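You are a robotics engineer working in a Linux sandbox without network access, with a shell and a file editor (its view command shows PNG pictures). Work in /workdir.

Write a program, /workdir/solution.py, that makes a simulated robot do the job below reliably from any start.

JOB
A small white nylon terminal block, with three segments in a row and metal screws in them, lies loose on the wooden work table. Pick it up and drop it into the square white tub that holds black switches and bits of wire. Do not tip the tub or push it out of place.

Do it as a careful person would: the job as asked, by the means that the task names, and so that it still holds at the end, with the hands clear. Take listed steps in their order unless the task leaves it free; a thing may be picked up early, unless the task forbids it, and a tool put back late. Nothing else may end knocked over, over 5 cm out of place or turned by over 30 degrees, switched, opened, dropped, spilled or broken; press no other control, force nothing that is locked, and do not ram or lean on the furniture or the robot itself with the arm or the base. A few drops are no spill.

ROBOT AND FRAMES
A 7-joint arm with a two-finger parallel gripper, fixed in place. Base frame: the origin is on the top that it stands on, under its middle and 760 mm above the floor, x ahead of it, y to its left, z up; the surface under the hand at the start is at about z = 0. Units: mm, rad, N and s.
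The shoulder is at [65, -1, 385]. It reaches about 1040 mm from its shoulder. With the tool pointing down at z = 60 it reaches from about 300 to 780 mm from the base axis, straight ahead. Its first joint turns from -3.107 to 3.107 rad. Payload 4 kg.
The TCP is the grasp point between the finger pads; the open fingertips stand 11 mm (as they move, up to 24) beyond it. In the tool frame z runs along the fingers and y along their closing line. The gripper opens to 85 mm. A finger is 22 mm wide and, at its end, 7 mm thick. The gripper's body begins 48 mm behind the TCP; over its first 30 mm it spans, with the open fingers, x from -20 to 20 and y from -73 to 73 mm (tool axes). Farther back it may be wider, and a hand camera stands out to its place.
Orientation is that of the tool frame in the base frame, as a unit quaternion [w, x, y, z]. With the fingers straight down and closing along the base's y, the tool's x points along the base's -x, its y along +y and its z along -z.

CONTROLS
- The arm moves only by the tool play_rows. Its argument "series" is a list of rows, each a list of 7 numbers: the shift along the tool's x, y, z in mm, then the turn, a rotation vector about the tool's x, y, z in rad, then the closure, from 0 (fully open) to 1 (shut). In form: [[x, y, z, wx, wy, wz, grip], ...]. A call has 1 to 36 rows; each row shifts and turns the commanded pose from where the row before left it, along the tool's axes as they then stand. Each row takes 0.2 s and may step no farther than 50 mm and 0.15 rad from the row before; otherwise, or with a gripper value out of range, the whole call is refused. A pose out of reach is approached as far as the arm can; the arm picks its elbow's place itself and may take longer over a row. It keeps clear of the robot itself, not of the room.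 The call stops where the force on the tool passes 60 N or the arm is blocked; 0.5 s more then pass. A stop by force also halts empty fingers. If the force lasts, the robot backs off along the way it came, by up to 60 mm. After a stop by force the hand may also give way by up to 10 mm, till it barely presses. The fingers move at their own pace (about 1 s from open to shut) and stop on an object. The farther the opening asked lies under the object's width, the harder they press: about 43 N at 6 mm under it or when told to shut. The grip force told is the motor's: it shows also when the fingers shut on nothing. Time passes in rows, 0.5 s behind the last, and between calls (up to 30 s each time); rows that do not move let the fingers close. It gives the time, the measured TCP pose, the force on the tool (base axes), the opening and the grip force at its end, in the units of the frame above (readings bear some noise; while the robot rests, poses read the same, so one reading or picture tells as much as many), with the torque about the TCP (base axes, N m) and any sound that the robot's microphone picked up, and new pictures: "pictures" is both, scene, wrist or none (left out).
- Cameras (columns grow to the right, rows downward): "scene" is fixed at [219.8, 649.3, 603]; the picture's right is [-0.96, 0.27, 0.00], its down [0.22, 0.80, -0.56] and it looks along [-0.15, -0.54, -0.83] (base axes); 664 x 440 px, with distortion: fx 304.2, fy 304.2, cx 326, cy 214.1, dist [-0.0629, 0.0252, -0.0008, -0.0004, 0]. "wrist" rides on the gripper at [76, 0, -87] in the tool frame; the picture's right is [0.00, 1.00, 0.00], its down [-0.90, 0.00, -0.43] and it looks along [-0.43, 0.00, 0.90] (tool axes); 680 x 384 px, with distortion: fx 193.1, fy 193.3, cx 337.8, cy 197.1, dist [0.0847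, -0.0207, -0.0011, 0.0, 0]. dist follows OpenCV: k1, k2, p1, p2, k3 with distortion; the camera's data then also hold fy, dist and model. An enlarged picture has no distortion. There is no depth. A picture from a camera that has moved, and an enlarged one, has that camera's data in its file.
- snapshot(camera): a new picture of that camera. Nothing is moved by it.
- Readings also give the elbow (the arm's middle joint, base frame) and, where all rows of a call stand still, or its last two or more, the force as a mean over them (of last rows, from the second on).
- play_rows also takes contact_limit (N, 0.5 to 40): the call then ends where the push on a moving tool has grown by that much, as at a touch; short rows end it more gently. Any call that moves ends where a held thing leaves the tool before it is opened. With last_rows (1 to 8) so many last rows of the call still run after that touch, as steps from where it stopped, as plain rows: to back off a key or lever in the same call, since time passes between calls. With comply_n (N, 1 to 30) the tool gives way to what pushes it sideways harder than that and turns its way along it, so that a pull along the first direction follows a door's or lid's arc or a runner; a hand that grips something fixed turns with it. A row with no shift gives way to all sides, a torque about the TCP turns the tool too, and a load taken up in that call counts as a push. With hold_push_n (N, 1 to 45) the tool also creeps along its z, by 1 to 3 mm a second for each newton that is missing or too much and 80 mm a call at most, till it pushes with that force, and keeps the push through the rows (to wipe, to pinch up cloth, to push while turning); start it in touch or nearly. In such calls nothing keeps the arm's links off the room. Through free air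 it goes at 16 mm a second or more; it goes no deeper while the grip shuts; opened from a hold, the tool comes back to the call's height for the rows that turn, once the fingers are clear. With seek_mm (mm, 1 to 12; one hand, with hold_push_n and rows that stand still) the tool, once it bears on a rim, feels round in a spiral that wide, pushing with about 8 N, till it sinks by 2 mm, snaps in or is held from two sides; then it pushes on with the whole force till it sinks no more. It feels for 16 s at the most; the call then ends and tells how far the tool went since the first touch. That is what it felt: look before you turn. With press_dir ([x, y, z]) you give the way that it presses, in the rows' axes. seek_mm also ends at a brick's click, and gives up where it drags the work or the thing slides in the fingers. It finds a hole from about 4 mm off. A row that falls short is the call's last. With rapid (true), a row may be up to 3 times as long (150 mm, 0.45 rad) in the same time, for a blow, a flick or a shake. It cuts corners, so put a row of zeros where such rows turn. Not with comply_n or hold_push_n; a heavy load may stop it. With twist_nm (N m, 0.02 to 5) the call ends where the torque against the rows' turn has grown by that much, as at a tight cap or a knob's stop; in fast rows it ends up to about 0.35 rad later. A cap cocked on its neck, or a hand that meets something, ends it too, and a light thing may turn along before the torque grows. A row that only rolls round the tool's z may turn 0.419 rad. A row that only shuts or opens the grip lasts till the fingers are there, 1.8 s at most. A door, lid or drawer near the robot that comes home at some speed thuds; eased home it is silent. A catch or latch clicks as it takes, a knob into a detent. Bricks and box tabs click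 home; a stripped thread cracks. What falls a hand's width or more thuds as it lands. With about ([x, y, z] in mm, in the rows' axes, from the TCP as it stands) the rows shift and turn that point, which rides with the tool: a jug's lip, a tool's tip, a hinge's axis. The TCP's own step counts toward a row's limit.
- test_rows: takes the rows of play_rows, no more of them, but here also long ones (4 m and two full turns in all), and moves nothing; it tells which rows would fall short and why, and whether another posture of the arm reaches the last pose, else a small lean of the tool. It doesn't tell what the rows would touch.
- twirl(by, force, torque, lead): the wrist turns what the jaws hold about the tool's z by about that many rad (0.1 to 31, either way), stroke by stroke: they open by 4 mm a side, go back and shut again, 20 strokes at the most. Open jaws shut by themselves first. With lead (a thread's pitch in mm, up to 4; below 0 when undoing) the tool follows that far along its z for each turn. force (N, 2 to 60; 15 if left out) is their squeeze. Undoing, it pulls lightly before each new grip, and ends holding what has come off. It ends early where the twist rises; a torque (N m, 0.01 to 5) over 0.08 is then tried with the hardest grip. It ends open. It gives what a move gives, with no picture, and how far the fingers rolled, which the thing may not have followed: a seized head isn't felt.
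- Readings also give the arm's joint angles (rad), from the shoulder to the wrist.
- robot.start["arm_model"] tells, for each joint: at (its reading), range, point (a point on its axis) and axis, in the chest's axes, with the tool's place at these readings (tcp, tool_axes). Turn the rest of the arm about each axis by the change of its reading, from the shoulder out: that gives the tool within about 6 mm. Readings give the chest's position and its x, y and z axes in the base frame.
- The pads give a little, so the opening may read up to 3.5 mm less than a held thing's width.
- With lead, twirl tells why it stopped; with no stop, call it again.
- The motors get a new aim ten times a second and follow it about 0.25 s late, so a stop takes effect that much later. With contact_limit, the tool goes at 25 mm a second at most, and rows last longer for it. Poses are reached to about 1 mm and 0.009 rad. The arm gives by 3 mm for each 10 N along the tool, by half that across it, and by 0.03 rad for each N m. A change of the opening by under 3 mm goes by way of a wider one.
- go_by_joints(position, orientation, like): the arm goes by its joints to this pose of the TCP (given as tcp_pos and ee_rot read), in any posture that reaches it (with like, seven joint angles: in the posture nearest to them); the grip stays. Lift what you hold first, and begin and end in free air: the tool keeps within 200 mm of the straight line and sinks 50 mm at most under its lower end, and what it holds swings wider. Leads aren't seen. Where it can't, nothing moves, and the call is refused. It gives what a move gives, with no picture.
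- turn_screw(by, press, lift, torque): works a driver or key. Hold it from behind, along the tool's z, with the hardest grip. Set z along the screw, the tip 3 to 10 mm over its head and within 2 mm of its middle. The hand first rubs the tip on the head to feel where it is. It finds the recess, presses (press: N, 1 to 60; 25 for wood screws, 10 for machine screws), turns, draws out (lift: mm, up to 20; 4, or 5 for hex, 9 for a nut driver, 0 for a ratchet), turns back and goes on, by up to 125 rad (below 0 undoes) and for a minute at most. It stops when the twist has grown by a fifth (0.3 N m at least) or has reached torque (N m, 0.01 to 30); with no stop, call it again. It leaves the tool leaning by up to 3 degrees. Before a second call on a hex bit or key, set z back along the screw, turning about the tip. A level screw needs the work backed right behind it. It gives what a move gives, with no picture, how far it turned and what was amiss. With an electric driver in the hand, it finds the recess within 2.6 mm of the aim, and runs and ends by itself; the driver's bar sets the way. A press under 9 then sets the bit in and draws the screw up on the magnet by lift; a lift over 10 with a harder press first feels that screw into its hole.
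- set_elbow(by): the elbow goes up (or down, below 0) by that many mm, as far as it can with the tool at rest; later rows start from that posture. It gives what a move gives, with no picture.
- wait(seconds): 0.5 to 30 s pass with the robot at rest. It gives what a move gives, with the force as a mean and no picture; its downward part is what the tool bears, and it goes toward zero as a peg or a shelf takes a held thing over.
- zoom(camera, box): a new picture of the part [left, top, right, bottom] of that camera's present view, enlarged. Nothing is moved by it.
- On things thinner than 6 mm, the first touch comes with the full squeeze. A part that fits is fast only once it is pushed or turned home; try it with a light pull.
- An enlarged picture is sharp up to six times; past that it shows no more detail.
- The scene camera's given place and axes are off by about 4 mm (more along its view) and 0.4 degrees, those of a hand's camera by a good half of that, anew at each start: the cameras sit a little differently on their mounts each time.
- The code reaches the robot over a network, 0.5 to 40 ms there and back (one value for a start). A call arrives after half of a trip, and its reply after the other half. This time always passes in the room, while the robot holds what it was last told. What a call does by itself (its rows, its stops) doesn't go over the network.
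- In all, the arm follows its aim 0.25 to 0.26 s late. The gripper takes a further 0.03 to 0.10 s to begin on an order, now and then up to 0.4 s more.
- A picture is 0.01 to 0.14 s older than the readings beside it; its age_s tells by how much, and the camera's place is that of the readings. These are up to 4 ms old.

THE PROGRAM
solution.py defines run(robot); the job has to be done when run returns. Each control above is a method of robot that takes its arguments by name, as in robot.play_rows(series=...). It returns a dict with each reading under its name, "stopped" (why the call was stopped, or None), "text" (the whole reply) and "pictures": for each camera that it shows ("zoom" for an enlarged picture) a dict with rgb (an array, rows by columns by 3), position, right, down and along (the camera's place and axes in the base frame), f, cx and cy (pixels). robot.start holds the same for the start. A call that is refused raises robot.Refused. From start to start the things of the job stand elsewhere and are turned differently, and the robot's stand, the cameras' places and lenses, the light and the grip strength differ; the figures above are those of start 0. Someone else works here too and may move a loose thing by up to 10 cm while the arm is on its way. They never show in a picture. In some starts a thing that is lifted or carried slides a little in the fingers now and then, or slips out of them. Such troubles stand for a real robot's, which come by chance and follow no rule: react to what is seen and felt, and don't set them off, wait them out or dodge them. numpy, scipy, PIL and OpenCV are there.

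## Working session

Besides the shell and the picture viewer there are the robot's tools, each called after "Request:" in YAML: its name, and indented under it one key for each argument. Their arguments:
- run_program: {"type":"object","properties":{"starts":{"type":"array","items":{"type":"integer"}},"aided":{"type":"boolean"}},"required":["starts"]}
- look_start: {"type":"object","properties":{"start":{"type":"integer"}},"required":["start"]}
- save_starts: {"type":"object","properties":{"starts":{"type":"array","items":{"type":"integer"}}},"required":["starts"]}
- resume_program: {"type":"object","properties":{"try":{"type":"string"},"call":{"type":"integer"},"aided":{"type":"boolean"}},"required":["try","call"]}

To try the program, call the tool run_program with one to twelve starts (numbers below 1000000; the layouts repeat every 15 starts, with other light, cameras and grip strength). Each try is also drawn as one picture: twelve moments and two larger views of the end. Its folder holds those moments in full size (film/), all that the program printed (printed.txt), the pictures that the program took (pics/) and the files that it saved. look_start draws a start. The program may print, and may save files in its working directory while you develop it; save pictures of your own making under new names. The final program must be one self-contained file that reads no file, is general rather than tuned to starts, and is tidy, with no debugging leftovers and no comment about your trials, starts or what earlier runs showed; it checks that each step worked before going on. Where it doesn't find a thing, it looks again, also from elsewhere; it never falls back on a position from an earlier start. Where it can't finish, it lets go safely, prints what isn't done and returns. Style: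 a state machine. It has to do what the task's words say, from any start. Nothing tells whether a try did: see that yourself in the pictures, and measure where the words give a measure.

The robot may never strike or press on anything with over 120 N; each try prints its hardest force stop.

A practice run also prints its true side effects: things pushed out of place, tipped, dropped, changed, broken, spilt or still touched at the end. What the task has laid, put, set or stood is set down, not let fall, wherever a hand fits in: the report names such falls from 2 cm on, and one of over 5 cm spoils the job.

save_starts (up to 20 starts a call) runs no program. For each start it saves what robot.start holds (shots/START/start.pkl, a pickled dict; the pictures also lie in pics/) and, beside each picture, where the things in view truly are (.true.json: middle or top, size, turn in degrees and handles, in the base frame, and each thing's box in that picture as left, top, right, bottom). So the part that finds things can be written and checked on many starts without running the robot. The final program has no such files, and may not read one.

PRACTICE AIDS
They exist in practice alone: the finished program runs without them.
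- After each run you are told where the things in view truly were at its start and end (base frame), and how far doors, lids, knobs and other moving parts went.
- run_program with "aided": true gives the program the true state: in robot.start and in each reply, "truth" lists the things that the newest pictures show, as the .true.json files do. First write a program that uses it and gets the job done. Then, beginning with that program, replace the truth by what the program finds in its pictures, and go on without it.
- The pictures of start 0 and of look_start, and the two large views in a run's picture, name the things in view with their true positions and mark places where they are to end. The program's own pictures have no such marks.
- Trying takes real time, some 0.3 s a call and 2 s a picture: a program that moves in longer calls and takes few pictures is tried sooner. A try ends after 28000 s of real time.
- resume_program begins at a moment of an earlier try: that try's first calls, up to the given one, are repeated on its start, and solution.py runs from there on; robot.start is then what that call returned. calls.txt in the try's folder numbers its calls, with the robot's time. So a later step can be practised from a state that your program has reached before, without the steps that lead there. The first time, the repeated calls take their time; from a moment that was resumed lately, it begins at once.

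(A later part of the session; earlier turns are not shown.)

View /tmp/retry_3014.png

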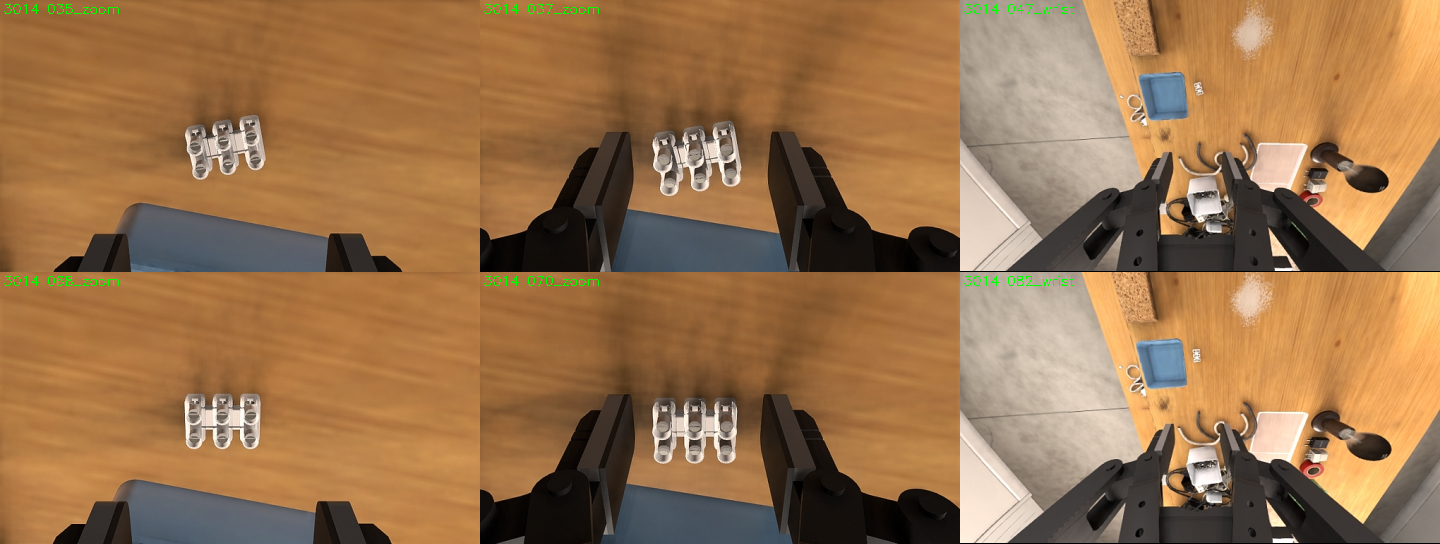

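View /tmp/retry_3023.png

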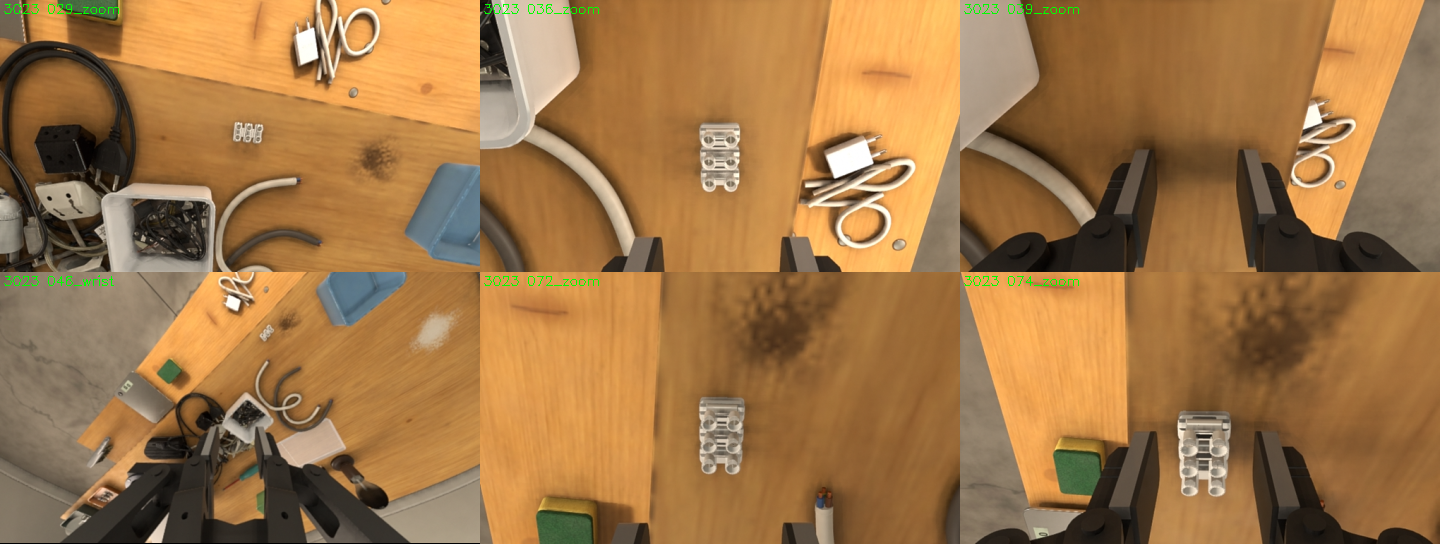

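View /tmp/retry_3037.png

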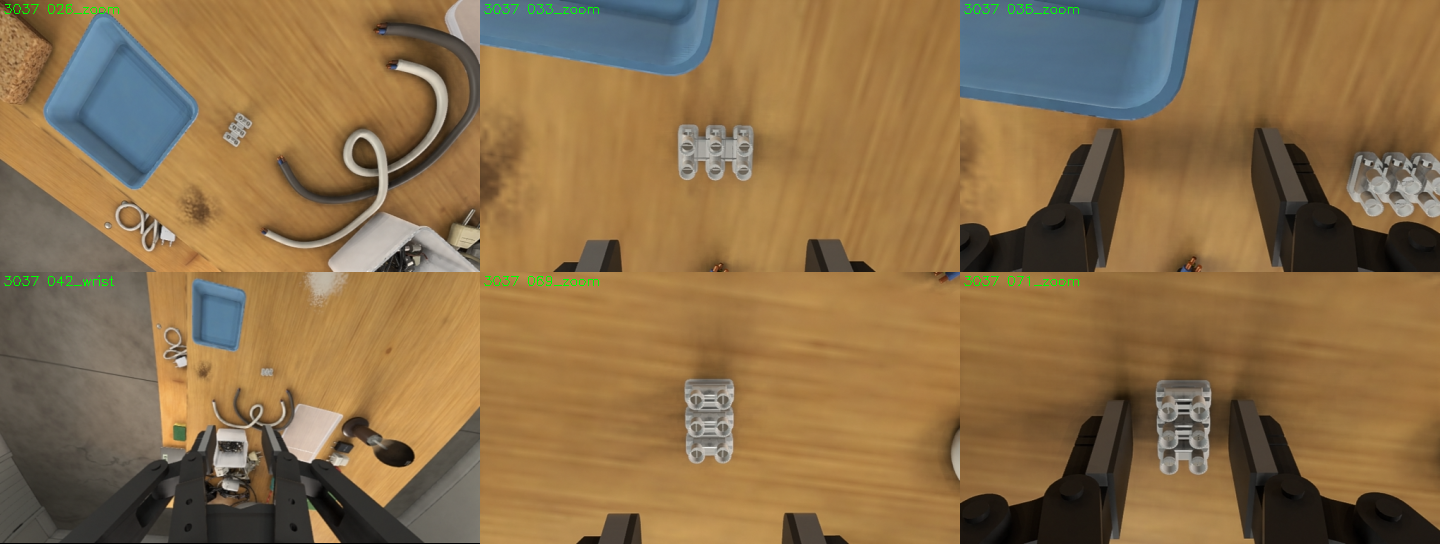

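View /tmp/retry_3058.png

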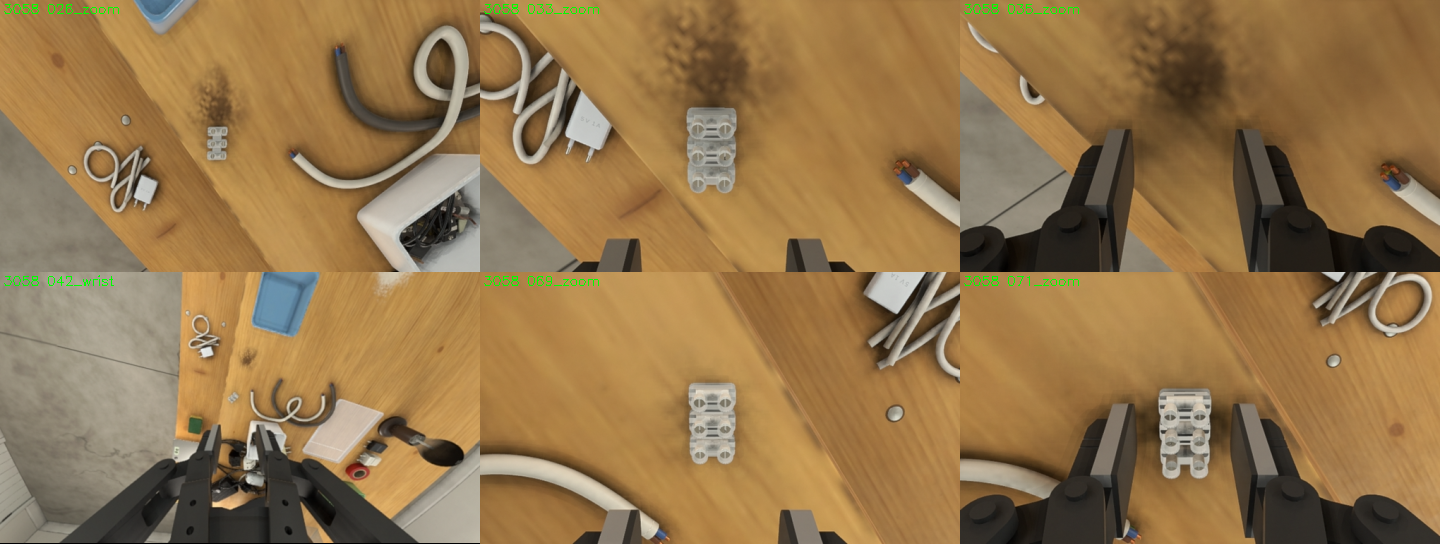

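View /tmp/retry_3096.png

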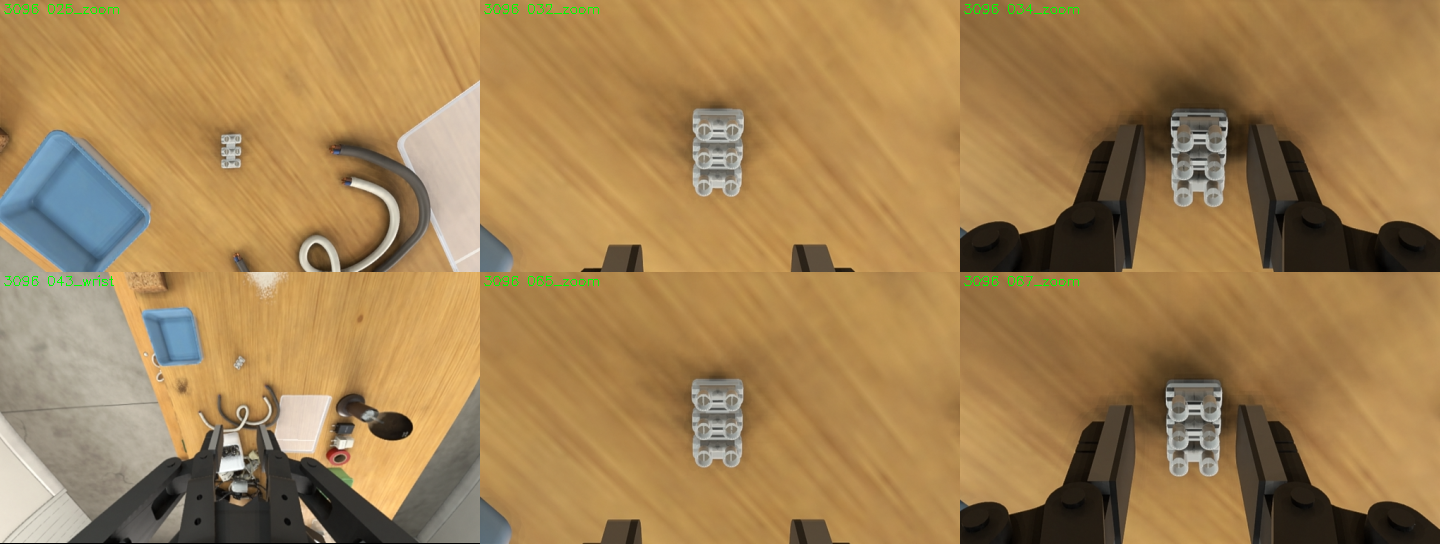

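```bash
cd /workdir && sed -n 52,68p runs/020_start3014/calls.txt; ls runs/020_start3014/film runs/020_start3096/film
```

```text
52 88.1 s play_rows
53 88.1 s zoom
54 92.8 s play_rows
55 92.8 s zoom
56 94.5 s play_rows
57 97.2 s play_rows
58 98.9 s play_rows
59 99.9 s play_rows
60 101.6 s play_rows
61 103.1 s play_rows
62 105.0 s play_rows
63 108.5 s play_rows
64 108.5 s snapshot
65 109.1 s zoom
66 112.6 s play_rows
67 112.6 s zoom
68 113.8 s zoom
runs/020_start3014/film:
00_0s.png
01_11s.png
02_21s.png
03_39s.png
04_51s.png
05_63s.png
06_74s.png
07_88s.png
08_100s.png
09_127s.png
10_143s.png
11_161s.png

runs/020_start3096/film:
00_0s.png
01_19s.png
02_24s.png
03_37s.png
04_49s.png
05_56s.png
06_67s.png
07_73s.png
08_85s.png
09_100s.png
10_105s.png
11_113s.png
```

View /workdir/runs/020_start3014/film.png

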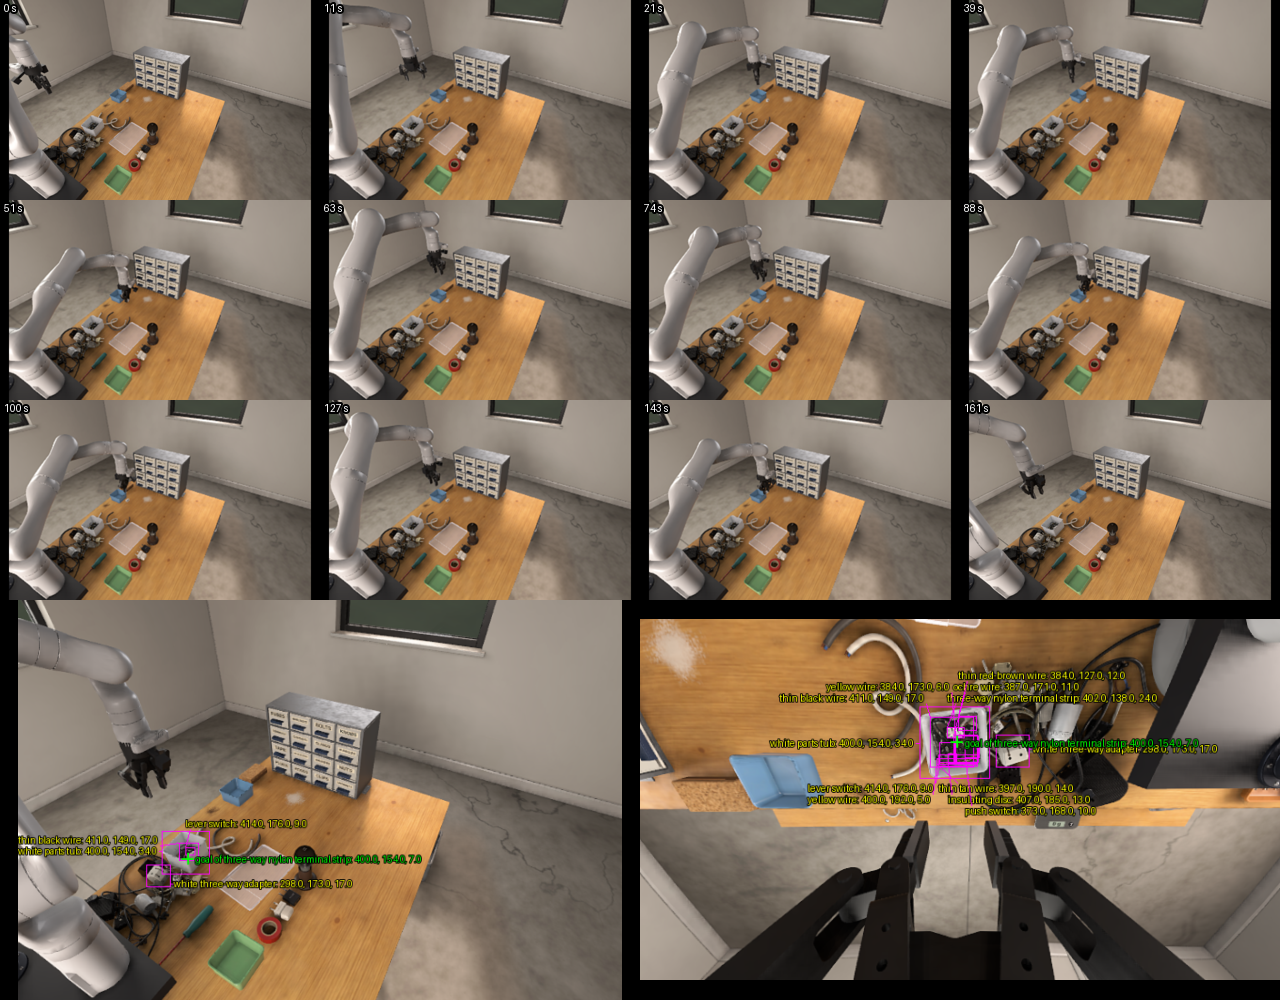

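View /workdir/runs/020_start3096/film.png

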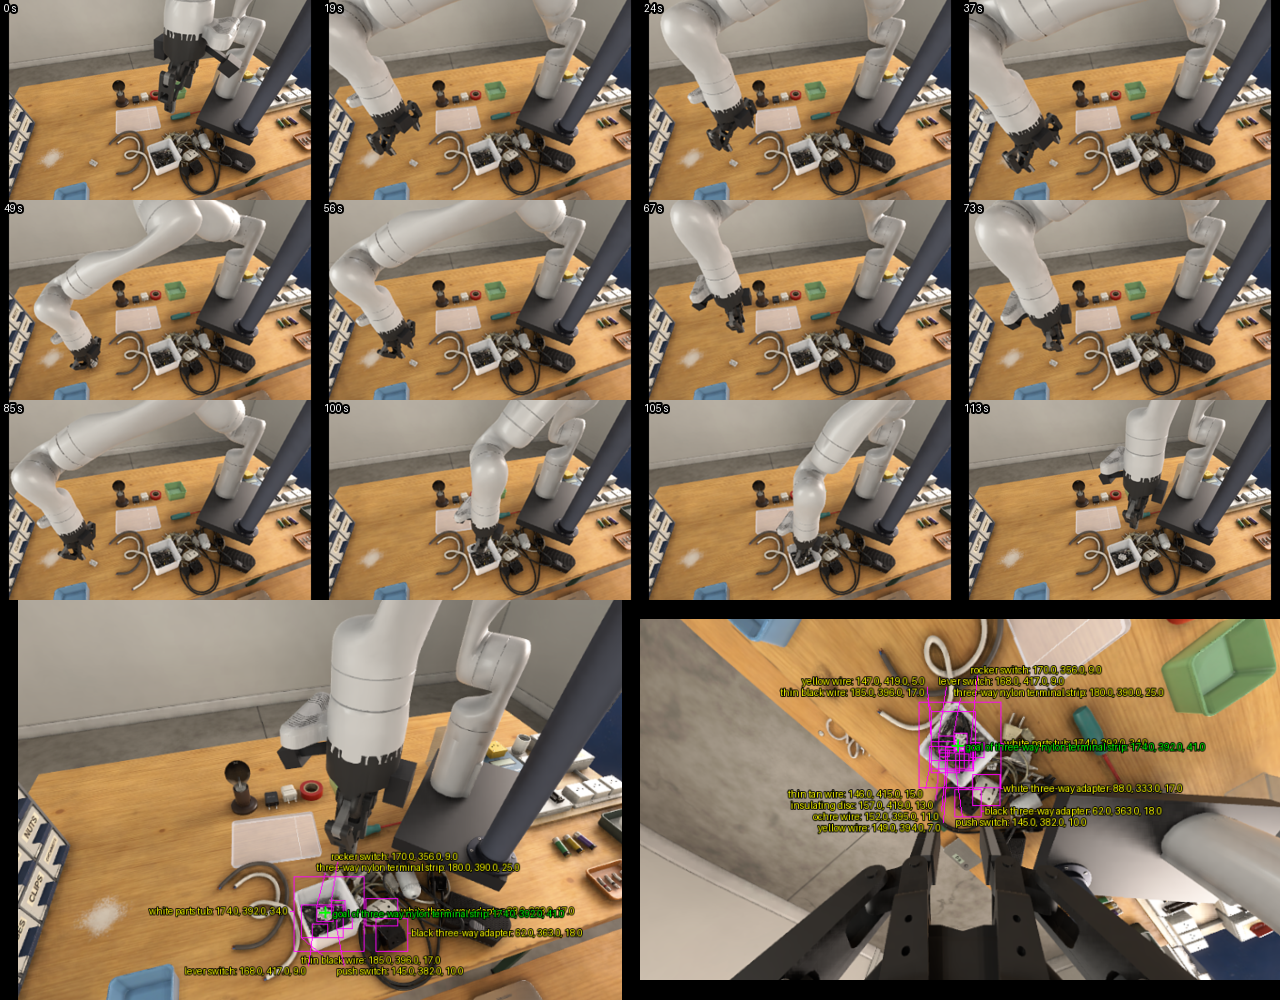

